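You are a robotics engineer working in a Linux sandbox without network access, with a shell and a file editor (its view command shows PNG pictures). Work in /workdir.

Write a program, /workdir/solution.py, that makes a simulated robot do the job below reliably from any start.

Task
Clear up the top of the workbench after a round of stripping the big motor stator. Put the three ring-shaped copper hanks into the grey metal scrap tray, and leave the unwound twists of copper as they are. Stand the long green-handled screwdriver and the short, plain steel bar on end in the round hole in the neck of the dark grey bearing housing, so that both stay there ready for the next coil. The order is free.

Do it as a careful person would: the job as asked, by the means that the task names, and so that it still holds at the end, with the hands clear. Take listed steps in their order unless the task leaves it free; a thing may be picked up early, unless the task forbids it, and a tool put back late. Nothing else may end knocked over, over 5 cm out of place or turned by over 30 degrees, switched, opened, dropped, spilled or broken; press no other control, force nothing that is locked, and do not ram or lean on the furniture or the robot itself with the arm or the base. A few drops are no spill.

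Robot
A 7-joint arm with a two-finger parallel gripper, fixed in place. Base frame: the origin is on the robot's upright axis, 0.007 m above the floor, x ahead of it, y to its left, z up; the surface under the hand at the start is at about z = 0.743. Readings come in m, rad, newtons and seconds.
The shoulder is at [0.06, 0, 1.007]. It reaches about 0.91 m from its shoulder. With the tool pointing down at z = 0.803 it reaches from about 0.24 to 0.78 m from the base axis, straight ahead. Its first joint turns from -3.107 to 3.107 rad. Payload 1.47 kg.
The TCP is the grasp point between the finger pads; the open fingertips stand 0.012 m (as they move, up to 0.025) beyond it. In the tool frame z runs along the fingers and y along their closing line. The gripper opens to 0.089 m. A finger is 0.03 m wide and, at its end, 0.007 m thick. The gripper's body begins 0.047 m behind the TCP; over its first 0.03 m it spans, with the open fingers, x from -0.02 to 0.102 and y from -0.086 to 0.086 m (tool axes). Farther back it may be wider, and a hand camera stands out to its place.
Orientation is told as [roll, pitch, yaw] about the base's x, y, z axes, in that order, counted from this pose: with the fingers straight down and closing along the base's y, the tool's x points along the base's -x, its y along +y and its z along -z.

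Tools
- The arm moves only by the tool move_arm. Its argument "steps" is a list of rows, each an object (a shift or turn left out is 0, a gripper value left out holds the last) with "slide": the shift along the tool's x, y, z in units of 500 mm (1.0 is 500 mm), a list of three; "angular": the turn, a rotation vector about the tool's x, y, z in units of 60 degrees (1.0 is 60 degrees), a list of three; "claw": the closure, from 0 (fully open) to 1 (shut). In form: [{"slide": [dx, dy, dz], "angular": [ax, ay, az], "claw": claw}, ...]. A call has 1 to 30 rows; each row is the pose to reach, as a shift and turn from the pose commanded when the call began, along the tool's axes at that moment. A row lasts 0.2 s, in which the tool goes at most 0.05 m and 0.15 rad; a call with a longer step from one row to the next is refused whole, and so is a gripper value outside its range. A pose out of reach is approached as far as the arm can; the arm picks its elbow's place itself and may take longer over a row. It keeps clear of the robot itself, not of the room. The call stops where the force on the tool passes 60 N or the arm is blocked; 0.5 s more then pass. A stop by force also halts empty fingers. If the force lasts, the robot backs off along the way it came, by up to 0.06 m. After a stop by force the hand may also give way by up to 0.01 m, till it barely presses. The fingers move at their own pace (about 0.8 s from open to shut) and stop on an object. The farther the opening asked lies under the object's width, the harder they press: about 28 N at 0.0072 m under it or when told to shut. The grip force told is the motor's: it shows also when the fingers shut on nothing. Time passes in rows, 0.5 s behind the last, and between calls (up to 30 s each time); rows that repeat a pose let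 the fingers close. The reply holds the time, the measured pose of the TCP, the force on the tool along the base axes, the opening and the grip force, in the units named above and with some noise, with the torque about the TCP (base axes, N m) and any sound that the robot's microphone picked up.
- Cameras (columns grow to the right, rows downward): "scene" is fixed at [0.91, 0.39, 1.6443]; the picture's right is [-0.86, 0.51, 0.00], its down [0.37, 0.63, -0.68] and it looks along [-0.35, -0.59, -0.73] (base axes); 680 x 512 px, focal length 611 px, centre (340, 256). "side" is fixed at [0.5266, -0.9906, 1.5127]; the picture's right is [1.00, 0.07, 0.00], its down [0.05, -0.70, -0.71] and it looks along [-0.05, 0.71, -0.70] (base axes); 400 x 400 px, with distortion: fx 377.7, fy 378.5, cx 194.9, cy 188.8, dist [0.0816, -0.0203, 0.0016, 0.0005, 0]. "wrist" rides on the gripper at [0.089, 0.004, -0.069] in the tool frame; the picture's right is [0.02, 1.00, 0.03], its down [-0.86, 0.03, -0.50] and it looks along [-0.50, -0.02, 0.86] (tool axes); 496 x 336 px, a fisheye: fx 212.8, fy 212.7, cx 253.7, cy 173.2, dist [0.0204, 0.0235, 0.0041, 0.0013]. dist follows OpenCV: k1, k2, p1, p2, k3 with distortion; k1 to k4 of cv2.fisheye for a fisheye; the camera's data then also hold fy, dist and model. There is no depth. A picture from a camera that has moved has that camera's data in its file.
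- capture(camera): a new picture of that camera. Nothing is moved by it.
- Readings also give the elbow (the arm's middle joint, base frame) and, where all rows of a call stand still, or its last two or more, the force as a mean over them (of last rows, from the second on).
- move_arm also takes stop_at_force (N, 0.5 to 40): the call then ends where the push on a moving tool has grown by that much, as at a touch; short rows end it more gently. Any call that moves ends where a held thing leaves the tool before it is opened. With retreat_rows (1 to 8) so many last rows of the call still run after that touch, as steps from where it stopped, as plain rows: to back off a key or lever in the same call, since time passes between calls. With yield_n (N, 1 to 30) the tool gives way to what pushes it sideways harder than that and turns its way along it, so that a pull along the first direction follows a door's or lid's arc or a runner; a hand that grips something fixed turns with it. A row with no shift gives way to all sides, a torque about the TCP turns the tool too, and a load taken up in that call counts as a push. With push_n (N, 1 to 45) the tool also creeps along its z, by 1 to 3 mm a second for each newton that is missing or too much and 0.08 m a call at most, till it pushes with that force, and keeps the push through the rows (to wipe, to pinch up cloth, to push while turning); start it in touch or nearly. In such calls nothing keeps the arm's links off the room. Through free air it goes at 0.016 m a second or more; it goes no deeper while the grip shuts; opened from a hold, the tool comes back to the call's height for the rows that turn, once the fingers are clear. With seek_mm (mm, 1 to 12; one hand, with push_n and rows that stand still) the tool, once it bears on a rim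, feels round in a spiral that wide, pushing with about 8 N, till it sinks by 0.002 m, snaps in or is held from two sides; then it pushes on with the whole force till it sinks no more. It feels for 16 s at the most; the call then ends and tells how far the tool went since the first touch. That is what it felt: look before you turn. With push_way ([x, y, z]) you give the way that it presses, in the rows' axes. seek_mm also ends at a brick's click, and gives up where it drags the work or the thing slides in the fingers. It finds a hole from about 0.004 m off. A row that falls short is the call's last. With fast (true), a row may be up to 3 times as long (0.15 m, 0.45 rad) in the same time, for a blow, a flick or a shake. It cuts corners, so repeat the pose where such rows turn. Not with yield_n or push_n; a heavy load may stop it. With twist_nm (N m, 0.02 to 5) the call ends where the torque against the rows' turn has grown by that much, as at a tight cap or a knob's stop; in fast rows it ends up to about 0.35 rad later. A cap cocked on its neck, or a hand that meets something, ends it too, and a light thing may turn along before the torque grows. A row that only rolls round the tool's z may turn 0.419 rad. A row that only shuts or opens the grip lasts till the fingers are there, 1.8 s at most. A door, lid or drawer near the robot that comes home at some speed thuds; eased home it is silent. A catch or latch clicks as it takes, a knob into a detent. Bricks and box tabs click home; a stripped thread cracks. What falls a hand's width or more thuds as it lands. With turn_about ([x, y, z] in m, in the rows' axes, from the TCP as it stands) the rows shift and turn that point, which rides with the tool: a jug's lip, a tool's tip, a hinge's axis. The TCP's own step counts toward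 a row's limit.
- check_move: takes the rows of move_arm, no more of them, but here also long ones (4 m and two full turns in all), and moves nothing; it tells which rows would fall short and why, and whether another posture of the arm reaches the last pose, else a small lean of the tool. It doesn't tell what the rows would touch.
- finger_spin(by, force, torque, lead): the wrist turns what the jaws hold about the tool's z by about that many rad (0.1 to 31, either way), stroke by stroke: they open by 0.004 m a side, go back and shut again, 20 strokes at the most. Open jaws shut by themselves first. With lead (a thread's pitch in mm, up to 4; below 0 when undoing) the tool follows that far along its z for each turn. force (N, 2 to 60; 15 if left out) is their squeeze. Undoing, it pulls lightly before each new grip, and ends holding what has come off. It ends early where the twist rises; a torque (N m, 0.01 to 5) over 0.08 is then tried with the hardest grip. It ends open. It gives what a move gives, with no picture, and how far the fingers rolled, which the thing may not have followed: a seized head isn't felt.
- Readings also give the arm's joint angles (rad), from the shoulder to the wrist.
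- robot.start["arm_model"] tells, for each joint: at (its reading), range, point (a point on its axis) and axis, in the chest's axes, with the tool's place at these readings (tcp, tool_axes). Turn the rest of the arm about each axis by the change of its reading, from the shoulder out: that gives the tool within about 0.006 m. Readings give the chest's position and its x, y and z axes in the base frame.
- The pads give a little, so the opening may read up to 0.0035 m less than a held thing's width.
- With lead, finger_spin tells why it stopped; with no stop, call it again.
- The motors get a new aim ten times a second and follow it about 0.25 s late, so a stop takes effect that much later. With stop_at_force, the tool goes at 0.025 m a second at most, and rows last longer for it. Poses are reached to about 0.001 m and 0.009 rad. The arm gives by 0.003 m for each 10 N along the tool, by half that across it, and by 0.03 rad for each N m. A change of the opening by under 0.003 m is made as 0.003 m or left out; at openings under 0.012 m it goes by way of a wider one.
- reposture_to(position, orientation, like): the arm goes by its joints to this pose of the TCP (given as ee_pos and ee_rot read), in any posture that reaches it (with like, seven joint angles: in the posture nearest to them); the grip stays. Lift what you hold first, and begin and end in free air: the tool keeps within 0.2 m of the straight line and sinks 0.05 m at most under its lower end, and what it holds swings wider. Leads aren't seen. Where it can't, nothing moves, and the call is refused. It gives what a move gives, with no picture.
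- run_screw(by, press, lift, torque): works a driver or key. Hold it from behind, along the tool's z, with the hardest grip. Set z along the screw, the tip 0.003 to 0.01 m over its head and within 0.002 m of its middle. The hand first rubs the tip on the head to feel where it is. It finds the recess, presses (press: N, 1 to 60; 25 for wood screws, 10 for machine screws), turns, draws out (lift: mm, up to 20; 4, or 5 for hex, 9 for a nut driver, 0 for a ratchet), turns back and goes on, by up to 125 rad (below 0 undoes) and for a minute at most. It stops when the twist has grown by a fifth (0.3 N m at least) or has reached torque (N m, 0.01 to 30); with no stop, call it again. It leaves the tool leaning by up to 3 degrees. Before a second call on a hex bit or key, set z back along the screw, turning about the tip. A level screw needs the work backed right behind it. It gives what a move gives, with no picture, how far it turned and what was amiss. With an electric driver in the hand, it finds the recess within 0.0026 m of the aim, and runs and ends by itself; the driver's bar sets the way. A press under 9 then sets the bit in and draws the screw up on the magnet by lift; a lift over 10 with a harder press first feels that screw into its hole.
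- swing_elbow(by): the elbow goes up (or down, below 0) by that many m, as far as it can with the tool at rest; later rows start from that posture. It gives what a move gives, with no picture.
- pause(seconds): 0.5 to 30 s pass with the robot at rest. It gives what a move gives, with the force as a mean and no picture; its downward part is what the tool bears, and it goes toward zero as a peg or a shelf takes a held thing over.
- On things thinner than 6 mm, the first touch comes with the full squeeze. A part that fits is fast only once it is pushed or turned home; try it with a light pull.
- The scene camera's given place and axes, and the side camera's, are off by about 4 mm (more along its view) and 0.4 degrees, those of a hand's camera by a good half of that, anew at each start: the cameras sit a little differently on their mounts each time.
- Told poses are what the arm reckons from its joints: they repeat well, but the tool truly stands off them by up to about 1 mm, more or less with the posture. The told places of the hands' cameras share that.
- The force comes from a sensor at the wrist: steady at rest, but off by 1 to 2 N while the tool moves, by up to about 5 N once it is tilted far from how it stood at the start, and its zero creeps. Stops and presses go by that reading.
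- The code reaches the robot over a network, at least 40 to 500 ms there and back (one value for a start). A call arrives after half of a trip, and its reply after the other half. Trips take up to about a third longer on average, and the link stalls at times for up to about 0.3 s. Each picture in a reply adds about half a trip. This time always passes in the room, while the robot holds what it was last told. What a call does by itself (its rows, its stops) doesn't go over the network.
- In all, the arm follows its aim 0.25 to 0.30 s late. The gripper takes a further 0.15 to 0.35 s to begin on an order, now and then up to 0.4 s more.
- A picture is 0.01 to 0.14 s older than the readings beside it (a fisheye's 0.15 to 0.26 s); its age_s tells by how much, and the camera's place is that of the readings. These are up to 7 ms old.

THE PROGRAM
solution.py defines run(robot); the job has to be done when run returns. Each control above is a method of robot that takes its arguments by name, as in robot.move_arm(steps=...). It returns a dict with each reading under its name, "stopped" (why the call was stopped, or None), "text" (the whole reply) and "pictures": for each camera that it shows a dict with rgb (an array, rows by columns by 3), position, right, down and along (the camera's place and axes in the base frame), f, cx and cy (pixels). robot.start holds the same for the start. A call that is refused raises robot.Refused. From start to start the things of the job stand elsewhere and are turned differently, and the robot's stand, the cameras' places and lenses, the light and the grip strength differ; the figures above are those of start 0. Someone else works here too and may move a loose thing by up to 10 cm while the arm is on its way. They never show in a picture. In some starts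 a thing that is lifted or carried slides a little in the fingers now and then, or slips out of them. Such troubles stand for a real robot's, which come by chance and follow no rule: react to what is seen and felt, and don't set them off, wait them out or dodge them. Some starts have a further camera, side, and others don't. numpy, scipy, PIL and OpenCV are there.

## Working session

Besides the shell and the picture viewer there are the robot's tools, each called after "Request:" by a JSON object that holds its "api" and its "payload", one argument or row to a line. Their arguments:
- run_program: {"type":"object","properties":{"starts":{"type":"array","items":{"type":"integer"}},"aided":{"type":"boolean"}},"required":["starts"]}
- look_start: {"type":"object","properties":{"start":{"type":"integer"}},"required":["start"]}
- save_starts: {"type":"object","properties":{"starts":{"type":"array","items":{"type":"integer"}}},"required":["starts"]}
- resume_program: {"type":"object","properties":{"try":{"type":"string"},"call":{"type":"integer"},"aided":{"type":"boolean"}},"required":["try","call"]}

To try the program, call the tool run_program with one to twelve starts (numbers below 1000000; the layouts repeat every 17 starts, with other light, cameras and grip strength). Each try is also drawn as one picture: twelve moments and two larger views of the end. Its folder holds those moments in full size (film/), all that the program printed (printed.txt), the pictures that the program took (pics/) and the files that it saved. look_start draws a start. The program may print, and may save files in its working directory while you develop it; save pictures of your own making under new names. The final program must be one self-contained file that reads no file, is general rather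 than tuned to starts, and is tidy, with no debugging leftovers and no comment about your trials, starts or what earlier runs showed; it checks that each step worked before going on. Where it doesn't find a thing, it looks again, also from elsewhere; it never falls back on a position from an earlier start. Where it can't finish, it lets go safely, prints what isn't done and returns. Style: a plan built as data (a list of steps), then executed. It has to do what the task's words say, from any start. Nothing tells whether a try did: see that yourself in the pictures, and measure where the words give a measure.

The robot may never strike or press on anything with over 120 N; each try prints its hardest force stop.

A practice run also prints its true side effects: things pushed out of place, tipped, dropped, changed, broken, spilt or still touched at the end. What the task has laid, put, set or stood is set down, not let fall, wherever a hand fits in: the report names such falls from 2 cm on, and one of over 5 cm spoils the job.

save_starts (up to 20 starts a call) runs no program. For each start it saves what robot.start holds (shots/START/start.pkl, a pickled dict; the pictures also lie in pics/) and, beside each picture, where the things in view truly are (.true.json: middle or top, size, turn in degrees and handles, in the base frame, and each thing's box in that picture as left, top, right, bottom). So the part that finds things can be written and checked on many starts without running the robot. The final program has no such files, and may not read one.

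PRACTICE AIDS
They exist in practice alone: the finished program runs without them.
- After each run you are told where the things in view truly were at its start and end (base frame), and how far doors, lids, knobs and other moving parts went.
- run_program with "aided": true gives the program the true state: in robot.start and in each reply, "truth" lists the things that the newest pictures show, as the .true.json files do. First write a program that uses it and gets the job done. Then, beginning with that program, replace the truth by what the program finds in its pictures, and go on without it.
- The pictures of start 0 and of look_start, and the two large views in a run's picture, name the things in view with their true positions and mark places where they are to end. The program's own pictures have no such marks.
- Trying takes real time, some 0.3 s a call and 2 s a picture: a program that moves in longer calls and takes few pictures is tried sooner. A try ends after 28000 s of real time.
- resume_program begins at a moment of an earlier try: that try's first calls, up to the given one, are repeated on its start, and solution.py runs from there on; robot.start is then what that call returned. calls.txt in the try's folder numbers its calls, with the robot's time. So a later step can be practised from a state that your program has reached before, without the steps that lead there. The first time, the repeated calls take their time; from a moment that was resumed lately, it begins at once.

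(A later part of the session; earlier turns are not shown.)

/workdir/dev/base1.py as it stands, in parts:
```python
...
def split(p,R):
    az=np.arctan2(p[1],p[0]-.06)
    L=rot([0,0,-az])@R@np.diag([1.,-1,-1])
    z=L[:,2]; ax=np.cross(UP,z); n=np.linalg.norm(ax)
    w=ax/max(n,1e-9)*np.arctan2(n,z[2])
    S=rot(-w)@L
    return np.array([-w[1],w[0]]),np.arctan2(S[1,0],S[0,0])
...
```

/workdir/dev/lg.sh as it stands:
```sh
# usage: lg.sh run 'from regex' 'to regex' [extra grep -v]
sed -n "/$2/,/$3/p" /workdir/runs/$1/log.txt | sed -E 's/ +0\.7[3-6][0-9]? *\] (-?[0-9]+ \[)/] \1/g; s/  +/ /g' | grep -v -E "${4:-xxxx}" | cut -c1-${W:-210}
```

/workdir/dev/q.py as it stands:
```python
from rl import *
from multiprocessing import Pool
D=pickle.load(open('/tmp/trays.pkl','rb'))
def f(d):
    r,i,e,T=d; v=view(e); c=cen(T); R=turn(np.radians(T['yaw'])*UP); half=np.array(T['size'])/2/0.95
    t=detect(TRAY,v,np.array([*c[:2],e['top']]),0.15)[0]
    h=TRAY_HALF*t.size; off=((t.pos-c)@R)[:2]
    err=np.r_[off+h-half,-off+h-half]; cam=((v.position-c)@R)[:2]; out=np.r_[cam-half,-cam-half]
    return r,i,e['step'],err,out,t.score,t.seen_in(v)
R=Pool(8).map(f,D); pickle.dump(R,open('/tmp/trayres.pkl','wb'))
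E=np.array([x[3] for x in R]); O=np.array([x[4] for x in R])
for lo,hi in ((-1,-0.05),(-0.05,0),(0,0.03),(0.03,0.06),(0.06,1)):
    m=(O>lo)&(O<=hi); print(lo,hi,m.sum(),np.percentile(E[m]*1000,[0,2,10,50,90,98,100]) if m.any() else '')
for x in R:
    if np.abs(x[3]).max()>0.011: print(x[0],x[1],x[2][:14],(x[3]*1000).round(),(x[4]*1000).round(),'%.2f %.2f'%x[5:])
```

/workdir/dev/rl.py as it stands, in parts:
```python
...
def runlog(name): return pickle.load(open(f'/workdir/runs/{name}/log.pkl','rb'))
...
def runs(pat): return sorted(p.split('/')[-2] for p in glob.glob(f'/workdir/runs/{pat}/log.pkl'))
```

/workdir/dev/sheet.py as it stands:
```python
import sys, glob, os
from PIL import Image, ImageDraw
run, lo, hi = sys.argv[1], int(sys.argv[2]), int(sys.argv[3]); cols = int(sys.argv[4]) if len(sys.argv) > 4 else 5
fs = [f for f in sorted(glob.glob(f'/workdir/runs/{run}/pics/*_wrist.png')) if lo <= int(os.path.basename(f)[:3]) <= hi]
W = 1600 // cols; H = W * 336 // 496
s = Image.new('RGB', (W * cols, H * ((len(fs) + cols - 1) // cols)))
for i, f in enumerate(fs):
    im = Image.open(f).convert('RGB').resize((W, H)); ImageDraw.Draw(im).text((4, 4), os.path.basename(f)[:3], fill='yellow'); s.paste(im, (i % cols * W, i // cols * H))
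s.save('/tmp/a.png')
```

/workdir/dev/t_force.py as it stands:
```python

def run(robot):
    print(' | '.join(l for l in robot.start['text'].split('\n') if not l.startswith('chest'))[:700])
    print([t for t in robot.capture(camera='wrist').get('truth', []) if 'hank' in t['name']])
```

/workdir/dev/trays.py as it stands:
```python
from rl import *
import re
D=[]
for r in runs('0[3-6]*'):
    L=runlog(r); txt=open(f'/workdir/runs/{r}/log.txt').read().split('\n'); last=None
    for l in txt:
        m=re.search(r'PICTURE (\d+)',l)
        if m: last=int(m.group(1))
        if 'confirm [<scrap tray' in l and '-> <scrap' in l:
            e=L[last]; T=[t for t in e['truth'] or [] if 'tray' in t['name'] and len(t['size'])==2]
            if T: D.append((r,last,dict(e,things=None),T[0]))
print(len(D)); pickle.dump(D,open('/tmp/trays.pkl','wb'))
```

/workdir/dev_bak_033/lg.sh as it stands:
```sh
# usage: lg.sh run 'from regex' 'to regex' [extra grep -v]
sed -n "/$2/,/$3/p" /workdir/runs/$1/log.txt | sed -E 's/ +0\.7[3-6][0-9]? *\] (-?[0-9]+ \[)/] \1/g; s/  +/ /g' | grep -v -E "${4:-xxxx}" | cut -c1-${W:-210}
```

Request:
{"api": "run_program", "payload": {
  "starts": [1026,1027,1028,1029,1030,1031,1032,1033,1034],
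  "aided": true
}}

```text
start 1026: the program ran to its end; ended at 495 s after 246 calls; force stops 0; side effects: none; picture: runs/063_start1026/film.png
truly, at the start (base frame, m): tied copper hank middle [0.198, 0.637, 0.769], turned -144.0 degrees; copper scrap tray top [0.036, 0.822, 0.76], turned -42.0 degrees; tied copper hank middle [0.288, 0.499, 0.769], turned -49.0 degrees; tied copper hank middle [0.403, 0.555, 0.769], turned -33.0 degrees; flat screwdriver middle [0.526, 0.489, 0.769], turned 115.0 degrees; steel bar middle [0.36, 0.651, 0.763], turned 36.0 degrees; press lever middle [0.605, 0.228, 0.937], turned to -0.0 degrees (shut 0.0, open 100.0); bearing housing middle [0.434, 0.397, 0.794], turned -53.0 degrees; press ram middle [0.665, 0.15, 0.859], slid to -0.0 (shut 0.0, open 0.038); bolt and nut middle [0.627, 0.264, 0.765], turned -79.0 degrees; rubber sealing ring middle [0.623, 0.375, 0.759], turned -42.0 degrees; bolt and nut middle [0.641, 0.318, 0.765], turned -64.0 degrees; bolt and nut middle [0.673, 0.335, 0.766], turned -59.0 degrees; marker pen middle [0.702, 0.306, 0.765], turned -127.0 degrees; hex nut middle [0.659, 0.458, 0.762], turned -31.0 degrees; 21 mm shim ring middle [0.656, 0.479, 0.759], turned 15.0 degrees
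truly, at the end (base frame, m): tied copper hank middle [-0.011, 0.772, 0.791], turned -76.0 degrees; copper scrap tray top [0.036, 0.822, 0.76], turned -42.0 degrees; tied copper hank middle [0.02, 0.776, 0.772], turned 103.0 degrees; tied copper hank middle [0.128, 0.786, 0.772], turned -127.0 degrees; flat screwdriver middle [0.465, 0.36, 0.909], turned 133.0 degrees; steel bar middle [0.442, 0.41, 0.864], turned 43.0 degrees; bearing housing middle [0.434, 0.397, 0.794], turned -53.0 degrees; press lever middle [0.605, 0.228, 0.937], turned to -0.0 degrees (shut 0.0, open 100.0); pulled copper coil middle [0.309, 0.754, 0.766]; half drawn copper coil middle [0.502, 0.724, 0.793]; rubber sealing ring middle [0.623, 0.375, 0.759], turned -42.0 degrees; 21 mm shim ring middle [0.656, 0.479, 0.759], turned 15.0 degrees; hex nut middle [0.659, 0.458, 0.762], turned -31.0 degrees
truly, parts that move: press lever turns from 0 (shut) to 100 (open) degrees: -0 at the start, -0 to -0 on the way, -0 at the end; press ram slides from 0 (shut) to 38 (open) mm: -0 at the start, -0 to -0 on the way, -0 at the end
2 of 3 hanks in the tray: the hank isn't where it was
2 of 3 hanks in the tray: it has left the fingers
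2 of 3 hanks in the tray: it has left the fingers
the screwdriver standing in the housing: it has left the fingers
All done.
t=495 pics=44 cpu=24 top=0.7579

start 1027: the program ran to its end; ended at 416 s after 186 calls; force stops 0; side effects: none; picture: runs/063_start1027/film.png
truly, at the start (base frame, m): tied copper hank middle [0.24, 0.411, 0.763], turned 174.0 degrees; copper scrap tray top [0.276, 0.658, 0.755], turned -84.0 degrees; tied copper hank middle [0.259, 0.269, 0.763], turned -82.0 degrees; tied copper hank middle [0.391, 0.228, 0.763], turned -93.0 degrees; flat screwdriver middle [0.421, 0.093, 0.765], turned 70.0 degrees; bearing housing bore top [0.285, 0.094, 0.768], turned -103.0 degrees; steel bar middle [0.404, 0.315, 0.758], turned -6.0 degrees; half drawn copper coil middle [0.558, 0.275, 0.789]; bearing housing middle [0.285, 0.094, 0.789], turned -103.0 degrees; pulled copper coil middle [0.434, 0.426, 0.762]; burnt copper coil middle [0.694, 0.428, 0.999]; burnt copper coil middle [0.716, 0.384, 0.95]; burnt copper coil middle [0.646, 0.488, 1.012]; 21 mm shim ring middle [0.506, -0.002, 0.754], turned -123.0 degrees; motor stator middle [0.673, 0.454, 0.962], turned -55.0 degrees; burnt copper coil middle [0.611, 0.528, 0.976]
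truly, at the end (base frame, m): tied copper hank middle [0.332, 0.629, 0.766], turned 126.0 degrees; copper scrap tray top [0.276, 0.658, 0.755], turned -84.0 degrees; tied copper hank middle [0.247, 0.724, 0.766], turned 35.0 degrees; tied copper hank middle [0.24, 0.56, 0.766], turned -173.0 degrees; flat screwdriver middle [0.305, 0.05, 0.904], turned 116.0 degrees; bearing housing bore top [0.285, 0.094, 0.768], turned -103.0 degrees; steel bar middle [0.27, 0.098, 0.859], turned -161.0 degrees; half drawn copper coil middle [0.558, 0.275, 0.789]; pulled copper coil middle [0.434, 0.426, 0.762]; bearing housing middle [0.285, 0.094, 0.789], turned -103.0 degrees; burnt copper coil middle [0.646, 0.488, 1.012]; burnt copper coil middle [0.611, 0.528, 0.976]; burnt copper coil middle [0.694, 0.428, 0.999]; motor stator middle [0.673, 0.454, 0.962], turned -55.0 degrees; burnt copper coil middle [0.716, 0.384, 0.95]; burnt copper coil middle [0.597, 0.556, 0.914]
truly, parts that move: press lever turns from 0 (shut) to 100 (open) degrees: -0 at the start, -0 to -0 on the way, -0 at the end; press ram slides from 0 (shut) to 38 (open) mm: -0 at the start, -0 to -0 on the way, -0 at the end
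All done.
t=416 pics=35 cpu=19 top=0.7529

start 1028: the program ran to its end; ended at 418 s after 180 calls; force stops 0; side effects: none; picture: runs/063_start1028/film.png
truly, at the start (base frame, m): tied copper hank middle [0.57, 0.306, 0.757], turned -178.0 degrees; copper scrap tray top [0.617, 0.548, 0.748], turned -89.0 degrees; tied copper hank middle [0.533, 0.172, 0.757], turned -91.0 degrees; tied copper hank middle [0.673, 0.105, 0.757], turned -98.0 degrees; flat screwdriver middle [0.716, -0.027, 0.757], turned 65.0 degrees; bearing housing bore top [0.574, -0.025, 0.761], turned -99.0 degrees; steel bar middle [0.717, 0.196, 0.751], turned -11.0 degrees; press lever middle [0.58, -0.273, 0.925], turned to -0.0 degrees (shut 0.0, open 100.0); press ram middle [0.564, -0.37, 0.847], slid to -0.0 (shut 0.0, open 0.038); bolt and nut middle [0.631, -0.23, 0.754], turned -115.0 degrees; bearing housing middle [0.574, -0.025, 0.782], turned -99.0 degrees; bolt and nut middle [0.669, -0.237, 0.753], turned -110.0 degrees; bolt and nut middle [0.704, -0.249, 0.754], turned -106.0 degrees; rubber sealing ring middle [0.699, -0.185, 0.748], turned -89.0 degrees; marker pen middle [0.703, -0.289, 0.753], turned -173.0 degrees; centre punch middle [0.726, -0.357, 0.75], turned -86.0 degrees
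truly, at the end (base frame, m): tied copper hank middle [0.571, 0.596, 0.76], turned -125.0 degrees; copper scrap tray top [0.617, 0.548, 0.748], turned -89.0 degrees; tied copper hank middle [0.566, 0.463, 0.76], turned -88.0 degrees; tied copper hank middle [0.667, 0.513, 0.76], turned -118.0 degrees; flat screwdriver middle [0.57, -0.074, 0.897], turned 86.0 degrees; steel bar middle [0.59, -0.024, 0.852], turned 34.0 degrees; bearing housing middle [0.574, -0.025, 0.782], turned -99.0 degrees; pulled copper coil middle [0.756, 0.304, 0.754]; half drawn copper coil middle [0.867, 0.144, 0.781]; press lever middle [0.58, -0.273, 0.925], turned to -0.0 degrees (shut 0.0, open 100.0); rubber sealing ring middle [0.699, -0.185, 0.748], turned -89.0 degrees; hex nut middle [0.78, -0.147, 0.75], turned -45.0 degrees; burnt copper coil middle [0.941, 0.391, 0.969]
truly, parts that move: press lever turns from 0 (shut) to 100 (open) degrees: -0 at the start, -0 to -0 on the way, -0 at the end; press ram slides from 0 (shut) to 38 (open) mm: -0 at the start, -0 to -0 on the way, -0 at the end
All done.
t=418 pics=33 cpu=21 top=0.7463

start 1029: the program ran to its end; ended at 422 s after 183 calls; force stops 0; side effects: none; picture: runs/063_start1029/film.png
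truly, at the start (base frame, m): tied copper hank middle [0.553, 0.242, 0.768], turned -175.0 degrees; copper scrap tray top [0.561, 0.492, 0.759], turned -93.0 degrees; tied copper hank middle [0.518, 0.086, 0.768], turned -106.0 degrees; tied copper hank middle [0.628, 0.042, 0.768], turned -90.0 degrees; flat screwdriver middle [0.655, -0.097, 0.768], turned 66.0 degrees; bearing housing bore top [0.526, -0.083, 0.772], turned -80.0 degrees; steel bar middle [0.671, 0.132, 0.762], turned -15.0 degrees; press lever middle [0.503, -0.326, 0.936], turned to -0.0 degrees (shut 0.0, open 100.0); press ram middle [0.481, -0.422, 0.858], slid to -0.0 (shut 0.0, open 0.038); bearing housing middle [0.526, -0.083, 0.793], turned -80.0 degrees; bolt and nut middle [0.557, -0.286, 0.775], turned 82.0 degrees; bolt and nut middle [0.595, -0.296, 0.776], turned 34.0 degrees; rubber sealing ring middle [0.627, -0.246, 0.759], turned -93.0 degrees; bolt and nut middle [0.628, -0.31, 0.765], turned -109.0 degrees; marker pen middle [0.624, -0.351, 0.764], turned -177.0 degrees; 21 mm shim ring middle [0.688, -0.215, 0.758], turned -112.0 degrees
truly, at the end (base frame, m): tied copper hank middle [0.514, 0.386, 0.771], turned -3.0 degrees; copper scrap tray top [0.561, 0.492, 0.759], turned -93.0 degrees; tied copper hank middle [0.527, 0.563, 0.771], turned 0.0 degrees; tied copper hank middle [0.61, 0.448, 0.771], turned -32.0 degrees; flat screwdriver middle [0.513, -0.128, 0.908], turned 74.0 degrees; bearing housing bore top [0.526, -0.083, 0.772], turned -80.0 degrees; steel bar middle [0.542, -0.083, 0.863], turned -53.0 degrees; bearing housing middle [0.526, -0.083, 0.793], turned -80.0 degrees; pulled copper coil middle [0.718, 0.238, 0.765]; half drawn copper coil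 middle [0.818, 0.07, 0.792]; press lever middle [0.503, -0.326, 0.936], turned to -0.0 degrees (shut 0.0, open 100.0)
truly, parts that move: press lever turns from 0 (shut) to 100 (open) degrees: -0 at the start, -0 to -0 on the way, -0 at the end; press ram slides from 0 (shut) to 38 (open) mm: -0 at the start, -0 to -0 on the way, -0 at the end
All done.
t=422 pics=34 cpu=20 top=0.7565

start 1030: the program ran to its end; ended at 443 s after 182 calls; force stops 0; side effects: none; picture: runs/063_start1030/film.png
truly, at the start (base frame, m): tied copper hank middle [0.712, 0.296, 0.756], turned 14.0 degrees; copper scrap tray top [0.689, 0.541, 0.748], turned -91.0 degrees; tied copper hank middle [0.68, 0.159, 0.756], turned -78.0 degrees; tied copper hank middle [0.783, 0.083, 0.756], turned -77.0 degrees; flat screwdriver middle [0.813, -0.048, 0.757], turned 67.0 degrees; steel bar middle [0.824, 0.184, 0.751], turned -13.0 degrees
truly, at the end (base frame, m): tied copper hank middle [0.723, 0.445, 0.759], turned 57.0 degrees; copper scrap tray top [0.689, 0.541, 0.748], turned -91.0 degrees; tied copper hank middle [0.621, 0.448, 0.759], turned 56.0 degrees; tied copper hank middle [0.625, 0.56, 0.759], turned 53.0 degrees; flat screwdriver middle [0.676, -0.088, 0.896], turned 93.0 degrees; steel bar middle [0.659, -0.035, 0.851], turned 73.0 degrees; bearing housing middle [0.674, -0.04, 0.781], turned -91.0 degrees; pulled copper coil middle [0.868, 0.29, 0.754]; press lever middle [0.668, -0.279, 0.924], turned to -0.0 degrees (shut 0.0, open 100.0); half drawn copper coil middle [0.972, 0.126, 0.781]; rubber sealing ring middle [0.79, -0.196, 0.747], turned -91.0 degrees; bolt and nut middle [0.721, -0.238, 0.763], turned 60.0 degrees
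truly, parts that move: press lever turns from 0 (shut) to 100 (open) degrees: -0 at the start, -0 to -0 on the way, -0 at the end; press ram slides from 0 (shut) to 38 (open) mm: -0 at the start, -0 to -0 on the way, -0 at the end
All done.
t=443 pics=34 cpu=21 top=0.7465

start 1031: the program ran to its end; ended at 397 s after 183 calls; force stops 0; side effects: none; picture: runs/063_start1031/film.png
truly, at the start (base frame, m): tied copper hank middle [0.704, 0.267, 0.754], turned -18.0 degrees; copper scrap tray top [0.704, 0.5, 0.745], turned -93.0 degrees; tied copper hank middle [0.665, 0.129, 0.754], turned -83.0 degrees; tied copper hank middle [0.779, 0.046, 0.754], turned -91.0 degrees; flat screwdriver middle [0.812, -0.082, 0.754], turned 61.0 degrees; bearing housing bore top [0.685, -0.077, 0.758], turned -78.0 degrees; steel bar middle [0.828, 0.14, 0.748], turned -15.0 degrees
truly, at the end (base frame, m): tied copper hank middle [0.643, 0.551, 0.757], turned 52.0 degrees; copper scrap tray top [0.704, 0.5, 0.745], turned -93.0 degrees; tied copper hank middle [0.634, 0.431, 0.757], turned 54.0 degrees; tied copper hank middle [0.752, 0.43, 0.757], turned -149.0 degrees; flat screwdriver middle [0.69, -0.125, 0.894], turned 95.0 degrees; bearing housing bore top [0.685, -0.077, 0.758], turned -78.0 degrees; steel bar middle [0.669, -0.075, 0.849], turned 68.0 degrees; bearing housing middle [0.685, -0.077, 0.779], turned -78.0 degrees; pulled copper coil middle [0.875, 0.245, 0.751]; half drawn copper coil middle [0.975, 0.077, 0.778]
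truly, parts that move: press lever turns from 0 (shut) to 100 (open) degrees: -0 at the start, -0 to -0 on the way, -0 at the end; press ram slides from 0 (shut) to 38 (open) mm: -0 at the start, -0 to -0 on the way, -0 at the end
All done.
t=397 pics=34 cpu=19 top=0.7428

start 1032: the program ran to its end; ended at 493 s after 200 calls; force stops 0; side effects: none; picture: runs/063_start1032/film.png
truly, at the start (base frame, m): tied copper hank middle [0.612, -0.331, 0.768], turned -52.0 degrees; copper scrap tray top [0.808, -0.148, 0.758], turned -141.0 degrees; tied copper hank middle [0.471, -0.367, 0.768], turned -146.0 degrees; tied copper hank middle [0.512, -0.491, 0.768], turned -127.0 degrees; flat screwdriver middle [0.439, -0.601, 0.768], turned 17.0 degrees; bearing housing bore top [0.346, -0.502, 0.771], turned -137.0 degrees; steel bar middle [0.609, -0.468, 0.761], turned -63.0 degrees; bearing housing middle [0.346, -0.502, 0.792], turned -137.0 degrees; press lever middle [0.154, -0.642, 0.935], turned to -0.0 degrees (shut 0.0, open 100.0)
truly, at the end (base frame, m): tied copper hank middle [0.777, -0.248, 0.771], turned -140.0 degrees; copper scrap tray top [0.808, -0.148, 0.758], turned -141.0 degrees; tied copper hank middle [0.805, -0.106, 0.771], turned -50.0 degrees; tied copper hank middle [0.703, -0.166, 0.771], turned -111.0 degrees; flat screwdriver middle [0.308, -0.532, 0.907], turned 37.0 degrees; bearing housing bore top [0.346, -0.502, 0.771], turned -137.0 degrees; steel bar middle [0.357, -0.513, 0.862], turned 54.0 degrees; pulled copper coil middle [0.72, -0.434, 0.764]; bearing housing middle [0.346, -0.502, 0.792], turned -137.0 degrees; copper scrap tray middle [0.808, -0.148, 0.785], turned -141.0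 degrees; half drawn copper coil middle [0.659, -0.619, 0.791]
truly, parts that move: press lever turns from 0 (shut) to 100 (open) degrees: -0 at the start, -0 to -0 on the way, -0 at the end; press ram slides from 0 (shut) to 38 (open) mm: -0 at the start, -0 to -0 on the way, -0 at the end
the steel bar standing in the housing: it has left the fingers
All done.
t=493 pics=37 cpu=21 top=0.7556

start 1033: the program ran to its end; ended at 479 s after 185 calls; force stops 0; side effects: none; picture: runs/063_start1033/film.png
truly, at the start (base frame, m): tied copper hank middle [0.577, -0.277, 0.752], turned -62.0 degrees; copper scrap tray top [0.8, -0.132, 0.744], turned -140.0 degrees; tied copper hank middle [0.465, -0.346, 0.752], turned -147.0 degrees; tied copper hank middle [0.487, -0.464, 0.752], turned -137.0 degrees; flat screwdriver middle [0.414, -0.569, 0.753], turned 14.0 degrees; bearing housing bore top [0.341, -0.46, 0.757], turned -132.0 degrees; steel bar middle [0.588, -0.43, 0.747], turned -62.0 degrees; bearing housing middle [0.341, -0.46, 0.777], turned -132.0 degrees
truly, at the end (base frame, m): tied copper hank middle [0.704, -0.144, 0.755], turned 69.0 degrees; copper scrap tray top [0.8, -0.132, 0.744], turned -140.0 degrees; tied copper hank middle [0.807, -0.077, 0.755], turned -48.0 degrees; tied copper hank middle [0.795, -0.2, 0.755], turned 10.0 degrees; flat screwdriver middle [0.297, -0.48, 0.893], turned 25.0 degrees; steel bar middle [0.355, -0.467, 0.847], turned -131.0 degrees; bearing housing middle [0.34, -0.46, 0.777], turned -132.0 degrees; pulled copper coil middle [0.697, -0.393, 0.75]; half drawn copper coil middle [0.642, -0.58, 0.777]; press lever middle [0.137, -0.617, 0.92], turned to -0.0 degrees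 (shut 0.0, open 100.0); 21 mm shim ring middle [0.373, -0.676, 0.743], turned -161.0 degrees; rubber sealing ring middle [0.28, -0.655, 0.743], turned -140.0 degrees
truly, parts that move: press lever turns from 0 (shut) to 100 (open) degrees: -0 at the start, -0 to -0 on the way, -0 at the end; press ram slides from 0 (shut) to 38 (open) mm: -0 at the start, -0 to -0 on the way, -0 at the end
3 of 3 hanks in the tray: the hank met something on its way
All done.
t=478 pics=34 cpu=21 top=0.7409

start 1034: the program ran to its end; ended at 391 s after 181 calls; force stops 0; side effects: none; picture: runs/063_start1034/film.png
truly, at the start (base frame, m): tied copper hank middle [0.152, 0.596, 0.768], turned 43.0 degrees; copper scrap tray top [-0.02, 0.776, 0.76], turned -41.0 degrees; tied copper hank middle [0.226, 0.482, 0.768], turned -28.0 degrees; tied copper hank middle [0.356, 0.522, 0.768], turned -47.0 degrees; flat screwdriver middle [0.477, 0.468, 0.769], turned 114.0 degrees; bearing housing bore top [0.379, 0.372, 0.772], turned -32.0 degrees; steel bar middle [0.309, 0.614, 0.762], turned 37.0 degrees; copper scrap tray middle [-0.02, 0.776, 0.785], turned -41.0 degrees; pulled copper coil middle [0.255, 0.716, 0.766]; bearing housing middle [0.379, 0.372, 0.793], turned -32.0 degrees
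truly, at the end (base frame, m): tied copper hank middle [0.056, 0.781, 0.771], turned 136.0 degrees; copper scrap tray top [-0.02, 0.776, 0.76], turned -41.0 degrees; tied copper hank middle [0.008, 0.686, 0.771], turned 137.0 degrees; tied copper hank middle [-0.083, 0.788, 0.771], turned 78.0 degrees; flat screwdriver middle [0.415, 0.338, 0.908], turned 138.0 degrees; steel bar middle [0.385, 0.383, 0.863], turned 83.0 degrees; bearing housing middle [0.379, 0.369, 0.793], turned -32.0 degrees; pulled copper coil middle [0.255, 0.716, 0.766]; half drawn copper coil middle [0.448, 0.692, 0.793]; 21 mm shim ring middle [0.564, 0.414, 0.759], turned -35.0 degrees; press lever middle [0.565, 0.199, 0.936], turned to -0.0 degrees (shut 0.0, open 100.0); burnt copper coil middle [0.314, 0.912, 0.98]
truly, parts that move: press lever turns from 0 (shut) to 100 (open) degrees: -0 at the start, -0 to -0 on the way, -0 at the end; press ram slides from 0 (shut) to 38 (open) mm: -0 at the start, -0 to -0 on the way, -0 at the end
All done.
t=391 pics=33 cpu=19 top=0.7580
```

```bash
cd /workdir/dev; sh lg.sh 063_start1033 'STEP 3 of' 'END' 'sightings|PICTURE|confirm' | head -24; echo; sh lg.sh 063_start1026 'STEP 2 of' 'END' 'sightings|PICTURE|confirm' | head -50; python trays.py >/dev/null; OMP_NUM_THREADS=1 python q.py | grep 063_
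```

```text
 195.4 16.1 ==== STEP 3 of 3 hanks in the tray
 200.6 16.2 travel [ 0.425 -0.496 0.907] z [ 0.24 0.074 -0.968] q [-1.017 0.495 0.002 1.576 0.288 1.024 -1.632] dq 0.65
 202.0 16.7 next_hank [] -> <hank [ 0.486 -0.462] 42 [0.971 1.015] 0.95>
 205.0 17.2 open_to 0.054 0.0543 [0.3, 0.6, -0.1] 
 211.2 17.3 travel [ 0.513 -0.487 0.826] z [-0.148 -0.133 -0.98 ] q [-0.759 0.84 -0.001 1.219 -0.222 1.108 1.751] dq 0.09
 219.9 17.4 lower [0.0600 0.0060 3 [0. 0. 1.]] -> -0.0008
 223.2 17.4 open_to 0 0.0192 [-0.9, 0.1, 2.6] 
 225.7 17.4 take [<hank [ 0.486 -0.462] 42 [0.971 1.015] 0.95> .] -> None
 252.2 17.6 travel [ 0.727 -0.117 1.076] z [ 0.251 -0.078 -0.965] q [-0.162 0.531 -0. 1.087 -0.038 1.261 -0.023] dq 0.45
 265.2 17.9 travel [ 0.786 -0.166 0.847] z [ 0.196 0.035 -0.98 ] q [-0.247 1.017 0.001 0.891 0.093 1.052 -0.463] dq 0.46
 271.9 17.9 lower [0.0774 0 4] -> 0.0000
 273.9 17.9 open_to 0.054 0.0537 [0.3, 0.7, -0.2] 
 279.2 18.0 travel [ 0.726 -0.122 1.076] z [ 0.254 -0.062 -0.965] q [-0.176 0.531 -0. 1.087 -0.018 1.26 -0.038] dq 0.45
 280.6 18.3 ==== END True
 455.7 20.6 ==== STEP 3 of 3 hanks in the tray
 460.0 20.6 travel [ 0.683 -0.154 1.06 ] z [ 0.425 0.058 -0.903] q [-0.295 0.255 0.001 1.603 0.231 0.888 -0.913] dq 0.33
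 461.4 21.0 ==== END True

 121.7 12.8 ==== STEP 2 of 3 hanks in the tray
 125.0 12.8 travel [0.155 0.597 0.92 ] z [ 0.216 0.252 -0.943] q [ 1.463 0.312 -0.002 1.874 -0.296 0.695 0.835] dq 0.38
 126.0 13.2 next_hank [] -> <hank [0.201 0.64] 36 [1.052 1.06 ] 0.91>
 128.0 13.6 open_to 0.054 0.0536 [-0.3, 0.4, 0.2] 
 129.8 13.6 travel [0.221 0.607 0.843] z [ 0.161 0.117 -0.98 ] q [ 1.347 0.559 -0.001 1.682 -0.19 0.758 0.848] dq 0.35
 130.9 13.7 take [<hank [0.201 0.64] 36 [1.052 1.06 ] 0.91> .] RAISED Trouble("the hank isn't where it was")
 132.9 13.7 travel [0.161 0.598 0.92 ] z [ 0.218 0.251 -0.943] q [ 1.454 0.316 -0.002 1.868 -0.295 0.696 0.834] dq 0.41
 136.1 14.1 travel [0.174 0.538 0.92 ] z [ 0.23 0.24 -0.943] q [ 1.413 0.144 -0.002 2.101 -0.322 0.64 0.873] dq 0.42
 137.2 14.3 next_hank [] -> <hank [0.213 0.575] 35 [1.042 1.059] 0.90>
 139.2 14.9 open_to 0.054 0.0536 [-0.4, 0.1, -0.5] 
 146.6 14.9 raise_elbow [] -> None
 146.6 14.9 travel [0.193 0.608 0.843] z [-0.162 -0.115 -0.98 ] q [ 1.309 0.778 0.001 1.249 0.133 1.271 -2.496] dq 0.40
 153.6 15.0 lower [0.0600 0.0060 3 [0. 0. 1.]] -> -0.0003
 156.0 15.0 open_to 0 0.0203 [0.4, -0.2, 2.9] 
 156.0 15.0 !! None stopped in row 5: the held thing left the tool; the commanded pose is now the measured one
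 157.5 15.0 take [<hank [0.213 0.575] 35 [1.042 1.059] 0.90> .] RAISED Trouble('it has left the fingers')
 159.3 15.0 open_to 0.054 0.0536 [-0.2, 0.2, -0.2] 
 162.8 15.0 travel [0.27 0.582 0.921] z [-0.316 -0.054 -0.947] q [ 1.122 0.739 0.001 1.106 0.264 1.492 -2.214] dq 0.36
 163.9 15.3 next_hank [] -> <hank [0.212 0.577] 38 [1.036 1.06 ] 0.90>
 165.8 15.8 open_to 0.054 0.0536 [-0.5, 0.1, 0.1] 
 168.0 15.9 travel [0.191 0.609 0.843] z [-0.157 -0.122 -0.98 ] q [ 1.315 0.786 0.001 1.235 0.126 1.283 -2.535] dq 0.41
 175.0 15.9 lower [0.0600 0.0060 3 [0. 0. 1.]] -> -0.0011
 177.5 15.9 open_to 0 0.0203 [0.1, -0.7, 3.0] 
 179.7 15.9 take [<hank [0.212 0.577] 38 [1.036 1.06 ] 0.90> .] -> None
 179.7 16.2 !! None stopped in row 11: the held thing left the tool; the commanded pose is now the measured one
 185.9 16.2 open_to 0.054 0.0541 [0.1, 0.0, -0.3] 
 189.2 16.2 travel [0.178 0.624 0.921] z [-0.304 0.092 -0.948] q [ 1.274 0.604 0.002 1.361 0.346 1.199 -1.677] dq 0.38
 190.3 16.6 next_hank [] -> <hank [0.152 0.63] 35 [1.011 1.059] 0.94>
 192.2 17.0 open_to 0.054 0.0541 [-0.3, 0.1, -0.2] 
 197.0 17.0 travel [0.172 0.597 0.843] z [ 0.162 0.115 -0.98 ] q [ 1.426 0.503 -0.002 1.77 -0.213 0.741 0.954] dq 0.19
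 204.2 17.1 lower [0.0600 0.0060 3 [0. 0. 1.]] -> -0.0009
 206.6 17.1 open_to 0 0.02 [-1.0, -1.3, 4.8] 
 208.8 17.1 take [<hank [0.152 0.63] 35 [1.011 1.059] 0.94> .] -> None
 218.4 17.2 travel [0.049 0.778 0.877] z [-0.072 0.38 -0.922] q [ 1.569 0.942 0.001 1.026 0.102 0.787 -0.373] dq 0.26
 222.2 17.3 lower [0.0774 0 4] -> 0.0248
 228.9 17.3 lower [0.0794 0 4] -> 0.0251
 234.6 17.3 lower [0.0788 0 4] -> 0.0416
 240.6 17.3 lower [0.0786 0 4] -> 0.0248
 242.3 17.3 open_to 0.054 0.0536 [-0.3, 0.1, -0.2] 
 246.5 17.3 travel [-0.004 0.736 1.08 ] z [ 0.097 0.424 -0.9 ] q [ 1.701 0.671 -0.001 0.927 -0.168 1.123 0.015] dq 0.16
 247.6 17.6 ==== END True
063_start1026 12 the scrap tray [26.  1.  1.  0.] [  13. -101. -344. -149.] 0.58 0.89
063_start1031 13 the scrap tray [-16.  -0.  -2.   1.] [-119. -193. -214.  -77.] 0.67 0.90
063_start1031 16 1 of 3 hanks i [-14.  -2.  -1.   3.] [-100. -123. -233. -146.] 0.68 0.97
063_start1031 19 2 of 3 hanks i [-25.  -1.  -2.   2.] [-193. -208. -140.  -62.] 0.74 1.00
063_start1031 22 3 of 3 hanks i [-16.  -3.   0.   3.] [-106. -124. -227. -145.] 0.67 0.98
063_start1031 31 3 of 3 hanks i [-17.   0.  -2.   1.] [-126. -194. -207.  -75.] 0.67 0.91
063_start1033 21 3 of 3 hanks i [-39.  -1.   2.   4.] [-169. -129. -164. -119.] 0.61 0.67
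```

```bash
cd /workdir/dev; cat > q2.py <<'EOF'
from rl import *
T=pickle.load(open('/workdir/runs/063_start1033/track.pkl','rb'))
for p,r,w,load,force,step,t,q,a in T:
    if 222<t<252: print(t,force,len(p),p[0],p[-1]); 
    if 225<t<227: print(p[::2])
EOF
python q2.py; grep -n " 2[2-5][0-9]\.[0-9] s" ../runs/063_start1033/calls.txt; ls ../runs/063_start1033/pics | tr '\n' ' '
```

```text
223.2 None 8 [ 0.513 -0.488  0.776] [ 0.513 -0.488  0.829]
225.7 6.0 32 [ 0.516 -0.485  0.829] [ 0.786 -0.166  0.847]
[[ 0.516 -0.485  0.829]
 [ 0.528 -0.472  0.83 ]
 [ 0.547 -0.45   0.831]
 [ 0.566 -0.427  0.832]
 [ 0.584 -0.405  0.834]
 [ 0.603 -0.383  0.835]
 [ 0.621 -0.36   0.836]
 [ 0.64  -0.338  0.837]
 [ 0.658 -0.316  0.838]
 [ 0.677 -0.294  0.84 ]
 [ 0.697 -0.272  0.841]
 [ 0.716 -0.25   0.843]
 [ 0.736 -0.227  0.844]
 [ 0.755 -0.205  0.845]
 [ 0.773 -0.183  0.847]
 [ 0.784 -0.169  0.847]]
237.2 None 13 [ 0.671 -0.301  0.841] [ 0.671 -0.301  0.896]
240.8 6.0 14 [ 0.672 -0.297  0.9  ] [ 0.727 -0.117  1.076]
92:92 221.1 s move_arm
93:93 223.2 s move_arm
94:94 225.7 s move_arm
95:95 237.2 s move_arm
96:96 240.8 s move_arm
97:97 252.2 s move_arm
98:98 253.7 s pause
99:99 254.1 s capture
000_scene.json 000_scene.png 000_side.json 000_side.png 000_wrist.json 000_wrist.png 005_wrist.json 005_wrist.png 010_wrist.json 010_wrist.png 014_wrist.json 014_wrist.png 023_wrist.json 023_wrist.png 026_scene.json 026_scene.png 028_side.json 028_side.png 032_wrist.json 032_wrist.png 036_wrist.json 036_wrist.png 040_wrist.json 040_wrist.png 044_wrist.json 044_wrist.png 048_wrist.json 048_wrist.png 052_wrist.json 052_wrist.png 056_wrist.json 056_wrist.png 060_wrist.json 060_wrist.png 065_wrist.json 065_wrist.png 082_wrist.json 082_wrist.png 086_wrist.json 086_wrist.png 091_wrist.json 091_wrist.png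 108_wrist.json 108_wrist.png 112_wrist.json 112_wrist.png 117_wrist.json 117_wrist.png 130_wrist.json 130_wrist.png 139_wrist.json 139_wrist.png 143_wrist.json 143_wrist.png 146_wrist.json 146_wrist.png 151_wrist.json 151_wrist.png 186_wrist.json 186_wrist.png 189_wrist.json 189_wrist.png 192_wrist.json 192_wrist.png 197_wrist.json 197_wrist.png 216_wrist.json 216_wrist.png 219_wrist.json 219_wrist.png 222_wrist.json 222_wrist.png 225_wrist.json 225_wrist.png 
```

```bash
cd /workdir/dev; python sheet.py 063_start1033 104 143 3; sed -n 95,135p ../runs/063_start1033/calls.txt | tr '\n' ';'
```

```text
95 237.2 s move_arm;96 240.8 s move_arm;97 252.2 s move_arm;98 253.7 s pause;99 254.1 s capture;100 265.2 s move_arm;101 269.7 s move_arm;102 271.9 s move_arm;103 273.9 s move_arm;104 276.5 s move_arm;105 279.2 s move_arm;106 280.6 s pause;107 281.1 s capture;108 285.9 s move_arm;109 287.5 s pause;110 287.9 s capture;111 291.3 s move_arm;112 292.7 s pause;113 293.2 s capture;114 296.7 s move_arm;115 301.2 s move_arm;116 302.7 s pause;117 303.2 s capture;118 307.2 s move_arm;119 310.1 s move_arm;120 311.3 s move_arm;121 313.2 s move_arm;122 315.7 s move_arm;123 322.9 s move_arm;124 324.4 s move_arm;125 325.6 s move_arm;126 332.5 s move_arm;127 337.7 s move_arm;128 339.4 s move_arm;129 343.7 s move_arm;130 344.8 s move_arm;131 346.8 s move_arm;132 348.2 s move_arm;133 355.0 s move_arm;134 356.2 s move_arm;135 358.2 s move_arm;
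```

View /tmp/a.png

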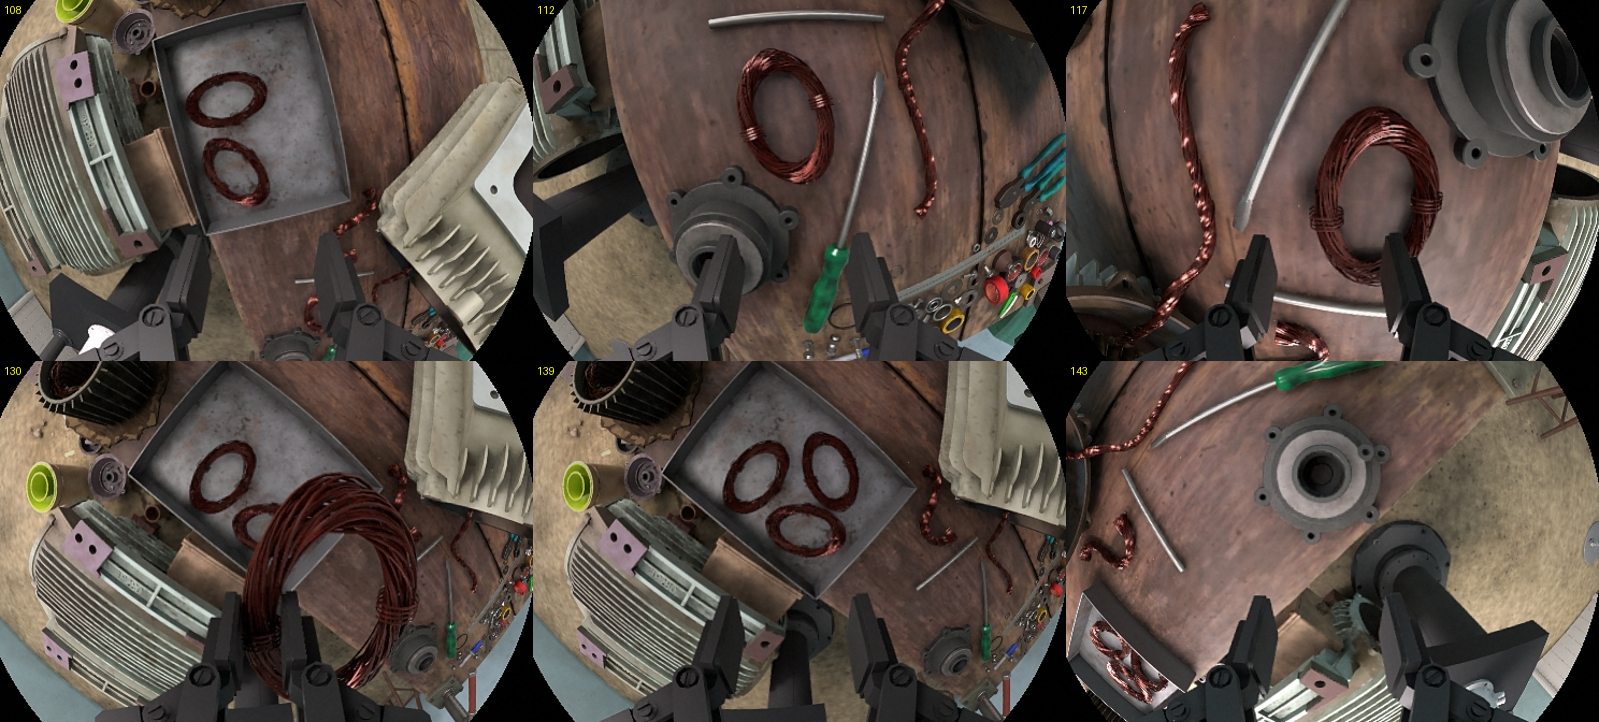

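```bash
cd /workdir/dev; cp t_force.py ../solution.py
```

```text
(no output)
```

Request:
{"api": "resume_program", "payload": {
  "try": "063_start1033",
  "call": 95,
  "aided": true
}}

```text
start 1033: the program ran to its end; ended at 238 s after 1 calls; force stops 0; side effects: stator is still touched; hank is still touched; picture: runs/064_start1033/film.png
truly, at the start (base frame, m): tied copper hank middle [0.577, -0.277, 0.752], turned -62.0 degrees; copper scrap tray top [0.8, -0.132, 0.744], turned -140.0 degrees; tied copper hank middle [0.465, -0.346, 0.752], turned -147.0 degrees; tied copper hank middle [0.487, -0.464, 0.752], turned -137.0 degrees; flat screwdriver middle [0.414, -0.569, 0.753], turned 14.0 degrees; bearing housing bore top [0.341, -0.46, 0.757], turned -132.0 degrees; steel bar middle [0.588, -0.43, 0.747], turned -62.0 degrees; bearing housing middle [0.341, -0.46, 0.777], turned -132.0 degrees
truly, at the end (base frame, m): tied copper hank middle [0.704, -0.144, 0.755], turned 69.0 degrees; copper scrap tray top [0.8, -0.132, 0.744], turned -140.0 degrees; tied copper hank middle [0.807, -0.077, 0.755], turned -48.0 degrees; tied copper hank middle [0.645, -0.324, 0.819], turned -51.0 degrees; flat screwdriver middle [0.414, -0.569, 0.753], turned 14.0 degrees; bearing housing bore top [0.341, -0.46, 0.757], turned -132.0 degrees; steel bar middle [0.588, -0.43, 0.747], turned -62.0 degrees; pulled copper coil middle [0.697, -0.393, 0.75]; copper scrap tray middle [0.8, -0.132, 0.769], turned -140.0 degrees; burnt copper coil middle [0.889, -0.46, 0.864]; burnt copper coil middle [0.879, -0.48, 0.833]; burnt copper coil middle [0.897, -0.454, 0.902]; half drawn copper coil middle [0.642, -0.58, 0.777]; burnt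 copper coil middle [0.877, -0.513, 0.812]; motor stator middle [0.854, -0.575, 0.95], turned -111.0 degrees; bearing housing middle [0.341, -0.46, 0.777], turned -132.0 degrees
truly, parts that move: press lever turns from 0 (shut) to 100 (open) degrees: -0 at the start, -0 to -0 on the way, -0 at the end; press ram slides from 0 (shut) to 38 (open) mm: -0 at the start, -0 to -0 on the way, -0 at the end
time_s: 237.2 | ee_pos: [0.6708, -0.3006, 0.8362] | ee_rot: [-0.013, 0.113, 2.249] | ft_force: [-1.3, -0.3, -2.8] | torque: [0.12, -0.12, -0.11] | width: 0.0192 | gripper_force: 27.8 | joint angles: [-0.634, 0.801, 0.274, 1.309, -0.283, 0.958, 0.592] | elbow: [0.2659, -0.1339, 1.1752] | joints allow a turn about the tool's z of: [2.793, -3.84] | stopped in row 20: the force on the tool changed by as much as was asked; the commanded pose now lies on the row's line, as far along as the tool got
[{'name': 'tied copper hank', 'centre': [0.704, -0.144, 0.755], 'size': [0.135, 0.088, 0.02], 'yaw': 69.0, 'tilt': 0, 'foot_top_z': [0.744, 0.765]}, {'name': 'tied copper hank', 'centre': [0.807, -0.077, 0.755], 'size': [0.135, 0.088, 0.02], 'yaw': -48.0, 'tilt': 0, 'foot_top_z': [0.744, 0.765]}, {'name': 'tied copper hank', 'centre': [0.645, -0.324, 0.819], 'size': [0.135, 0.088, 0.02], 'yaw': -51.0, 'tilt': 5, 'foot_top_z': [0.803, 0.836]}]
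```

```bash
cd /workdir/dev; cat > q2.py <<'EOF'
from rl import *
B={}
for r in runs('0[3-6]*'):
    n=int(r.split('start')[1])%17
    if n in B and len(B[n])>25: continue
    L=runlog(r); d=B.setdefault(n,{})
    for e in L[:14]:
        for t in e['truth'] or []:
            d.setdefault((t['name'],len(t.get('size',[]))),t)
    for e in L:
        for t in e['truth'] or []:
            if 'stator' in t['name']: d.setdefault((t['name'],len(t.get('size',[]))),t)
pickle.dump(B,open('/tmp/B.pkl','wb'))
for n in sorted(B):
    s=[t for k,t in B[n].items() if 'stator' in k[0]]
    print(n,s)
print(sorted({k[0] for n in B for k in B[n]}))
EOF
python q2.py | cut -c1-900
```

```text
0 [{'name': 'motor stator', 'centre': [0.946, -0.464, 0.952], 'size': [0.453, 0.36, 0.417], 'yaw': -103.0, 'tilt': 0, 'foot_top_z': [0.743, 1.16]}, {'name': 'small stator', 'centre': [1.023, 0.221, 0.822], 'size': [0.156, 0.156, 0.15], 'yaw': -132.0, 'tilt': 0, 'foot_top_z': [0.747, 0.897]}]
1 [{'name': 'motor stator', 'centre': [1.012, 0.302, 0.952], 'size': [0.453, 0.36, 0.417], 'yaw': -61.0, 'tilt': 0, 'foot_top_z': [0.743, 1.16]}, {'name': 'small stator', 'centre': [0.615, 0.865, 0.822], 'size': [0.156, 0.156, 0.15], 'yaw': -90.0, 'tilt': 0, 'foot_top_z': [0.747, 0.897]}]
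2 [{'name': 'motor stator', 'centre': [0.957, -0.595, 0.952], 'size': [0.453, 0.36, 0.417], 'yaw': -108.0, 'tilt': 0, 'foot_top_z': [0.743, 1.16]}, {'name': 'small stator', 'centre': [1.097, 0.08, 0.822], 'size': [0.156, 0.156, 0.15], 'yaw': -137.0, 'tilt': 0, 'foot_top_z': [0.747, 0.897]}]
3 [{'name': 'motor stator', 'centre': [1.022, 0.428, 0.953], 'size': [0.453, 0.36, 0.417], 'yaw': -57.0, 'tilt': 0, 'foot_top_z': [0.745, 1.162]}, {'name': 'small stator', 'centre': [0.587, 0.963, 0.824], 'size': [0.156, 0.156, 0.15], 'yaw': -86.0, 'tilt': 0, 'foot_top_z': [0.749, 0.899]}]
4 [{'name': 'small stator', 'centre': [-0.098, 1.053, 0.82], 'size': [0.156, 0.156, 0.15], 'yaw': -50.0, 'tilt': 0, 'foot_top_z': [0.745, 0.895]}, {'name': 'motor stator', 'centre': [0.569, 0.878, 0.95], 'size': [0.453, 0.36, 0.417], 'yaw': -21.0, 'tilt': 0, 'foot_top_z': [0.742, 1.159]}]
5 [{'name': 'motor stator', 'centre': [0.96, 0.395, 0.967], 'size': [0.453, 0.36, 0.417], 'yaw': -59.0, 'tilt': 0, 'foot_top_z': [0.758, 1.175]}, {'name': 'small stator', 'centre': [0.548, 0.948, 0.837], 'size': [0.156, 0.156, 0.15], 'yaw': -89.0, 'tilt': 0, 'foot_top_z': [0.762, 0.912]}]
6 [{'name': 'motor stator', 'centre': [0.468, 0.934, 0.966], 'size': [0.453, 0.36, 0.417], 'yaw': -13.0, 'tilt': 0, 'foot_top_z': [0.758, 1.175]}, {'name': 'small stator', 'centre': [-0.216, 1.016, 0.837], 'size': [0.156, 0.156, 0.15], 'yaw': -42.0, 'tilt': 0, 'foot_top_z': [0.762, 0.912]}]
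7 [{'name': 'motor stator', 'centre': [0.673, 0.454, 0.962], 'size': [0.453, 0.36, 0.417], 'yaw': -55.0, 'tilt': 0, 'foot_top_z': [0.753, 1.17]}, {'name': 'small stator', 'centre': [0.217, 0.971, 0.832], 'size': [0.156, 0.156, 0.15], 'yaw': -84.0, 'tilt': 0, 'foot_top_z': [0.757, 0.907]}]
8 [{'name': 'motor stator', 'centre': [0.996, 0.312, 0.954], 'size': [0.453, 0.36, 0.417], 'yaw': -59.0, 'tilt': 0, 'foot_top_z': [0.746, 1.163]}, {'name': 'small stator', 'centre': [0.584, 0.865, 0.825], 'size': [0.156, 0.156, 0.15], 'yaw': -89.0, 'tilt': 0, 'foot_top_z': [0.75, 0.9]}]
9 [{'name': 'motor stator', 'centre': [0.958, 0.23, 0.965], 'size': [0.453, 0.36, 0.417], 'yaw': -63.0, 'tilt': 0, 'foot_top_z': [0.757, 1.174]}, {'name': 'small stator', 'centre': [0.584, 0.809, 0.835], 'size': [0.156, 0.156, 0.15], 'yaw': -93.0, 'tilt': 0, 'foot_top_z': [0.76, 0.91]}]
10 [{'name': 'motor stator', 'centre': [1.108, 0.289, 0.954], 'size': [0.453, 0.36, 0.417], 'yaw': -62.0, 'tilt': 0, 'foot_top_z': [0.745, 1.163]}, {'name': 'small stator', 'centre': [0.719, 0.858, 0.824], 'size': [0.156, 0.156, 0.15], 'yaw': -91.0, 'tilt': 0, 'foot_top_z': [0.749, 0.899]}]
11 [{'name': 'motor stator', 'centre': [1.115, 0.237, 0.951], 'size': [0.453, 0.36, 0.417], 'yaw': -63.0, 'tilt': 0, 'foot_top_z': [0.743, 1.16]}, {'name': 'small stator', 'centre': [0.742, 0.816, 0.821], 'size': [0.156, 0.156, 0.15], 'yaw': -93.0, 'tilt': 0, 'foot_top_z': [0.746, 0.896]}]
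12 [{'name': 'motor stator', 'centre': [0.871, -0.62, 0.965], 'size': [0.453, 0.36, 0.417], 'yaw': -112.0, 'tilt': 0, 'foot_top_z': [0.756, 1.173]}, {'name': 'small stator', 'centre': [1.062, 0.043, 0.835], 'size': [0.156, 0.156, 0.15], 'yaw': -141.0, 'tilt': 0, 'foot_top_z': [0.76, 0.91]}]
13 [{'name': 'motor stator', 'centre': [0.854, -0.575, 0.95], 'size': [0.453, 0.36, 0.417], 'yaw': -111.0, 'tilt': 0, 'foot_top_z': [0.741, 1.159]}, {'name': 'small stator', 'centre': [1.026, 0.093, 0.82], 'size': [0.156, 0.156, 0.15], 'yaw': -140.0, 'tilt': 0, 'foot_top_z': [0.745, 0.895]}]
14 [{'name': 'motor stator', 'centre': [0.409, 0.9, 0.966], 'size': [0.453, 0.36, 0.417], 'yaw': -11.0, 'tilt': 0, 'foot_top_z': [0.757, 1.174]}, {'name': 'small stator', 'centre': [-0.277, 0.963, 0.836], 'size': [0.156, 0.156, 0.15], 'yaw': -41.0, 'tilt': 0, 'foot_top_z': [0.761, 0.911]}]
15 [{'name': 'motor stator', 'centre': [1.1, 0.256, 0.95], 'size': [0.453, 0.36, 0.417], 'yaw': -65.0, 'tilt': 0, 'foot_top_z': [0.742, 1.159]}, {'name': 'small stator', 'centre': [0.741, 0.845, 0.821], 'size': [0.156, 0.156, 0.15], 'yaw': -94.0, 'tilt': 0, 'foot_top_z': [0.746, 0.896]}]
16 [{'name': 'motor stator', 'centre': [0.891, -0.418, 0.959], 'size': [0.453, 0.36, 0.417], 'yaw': -102.0, 'tilt': 0, 'foot_top_z': [0.751, 1.168]}, {'name': 'small stator', 'centre': [0.959, 0.268, 0.83], 'size': [0.156, 0.156, 0.15], 'yaw': -131.0, 'tilt': 0, 'foot_top_z': [0.755, 0.905]}]
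['21 mm shim ring', '28 mm washer', '36 mm shim ring', 'bearing housing', 'bearing housing bore', 'bolt and nut', 'burnt copper coil', 'centre punch', 'copper scrap tray', 'flat screwdriver', 'half drawn copper coil', 'hex bolt', 'hex nut', 'marker pen', 'motor stator', 'press lever', 'press ram', 'pulled copper coil', 'rubber sealing ring', 'small ball bearing', 'small stator', 'steel bar', 'steel rule', 'tied copper hank']
```

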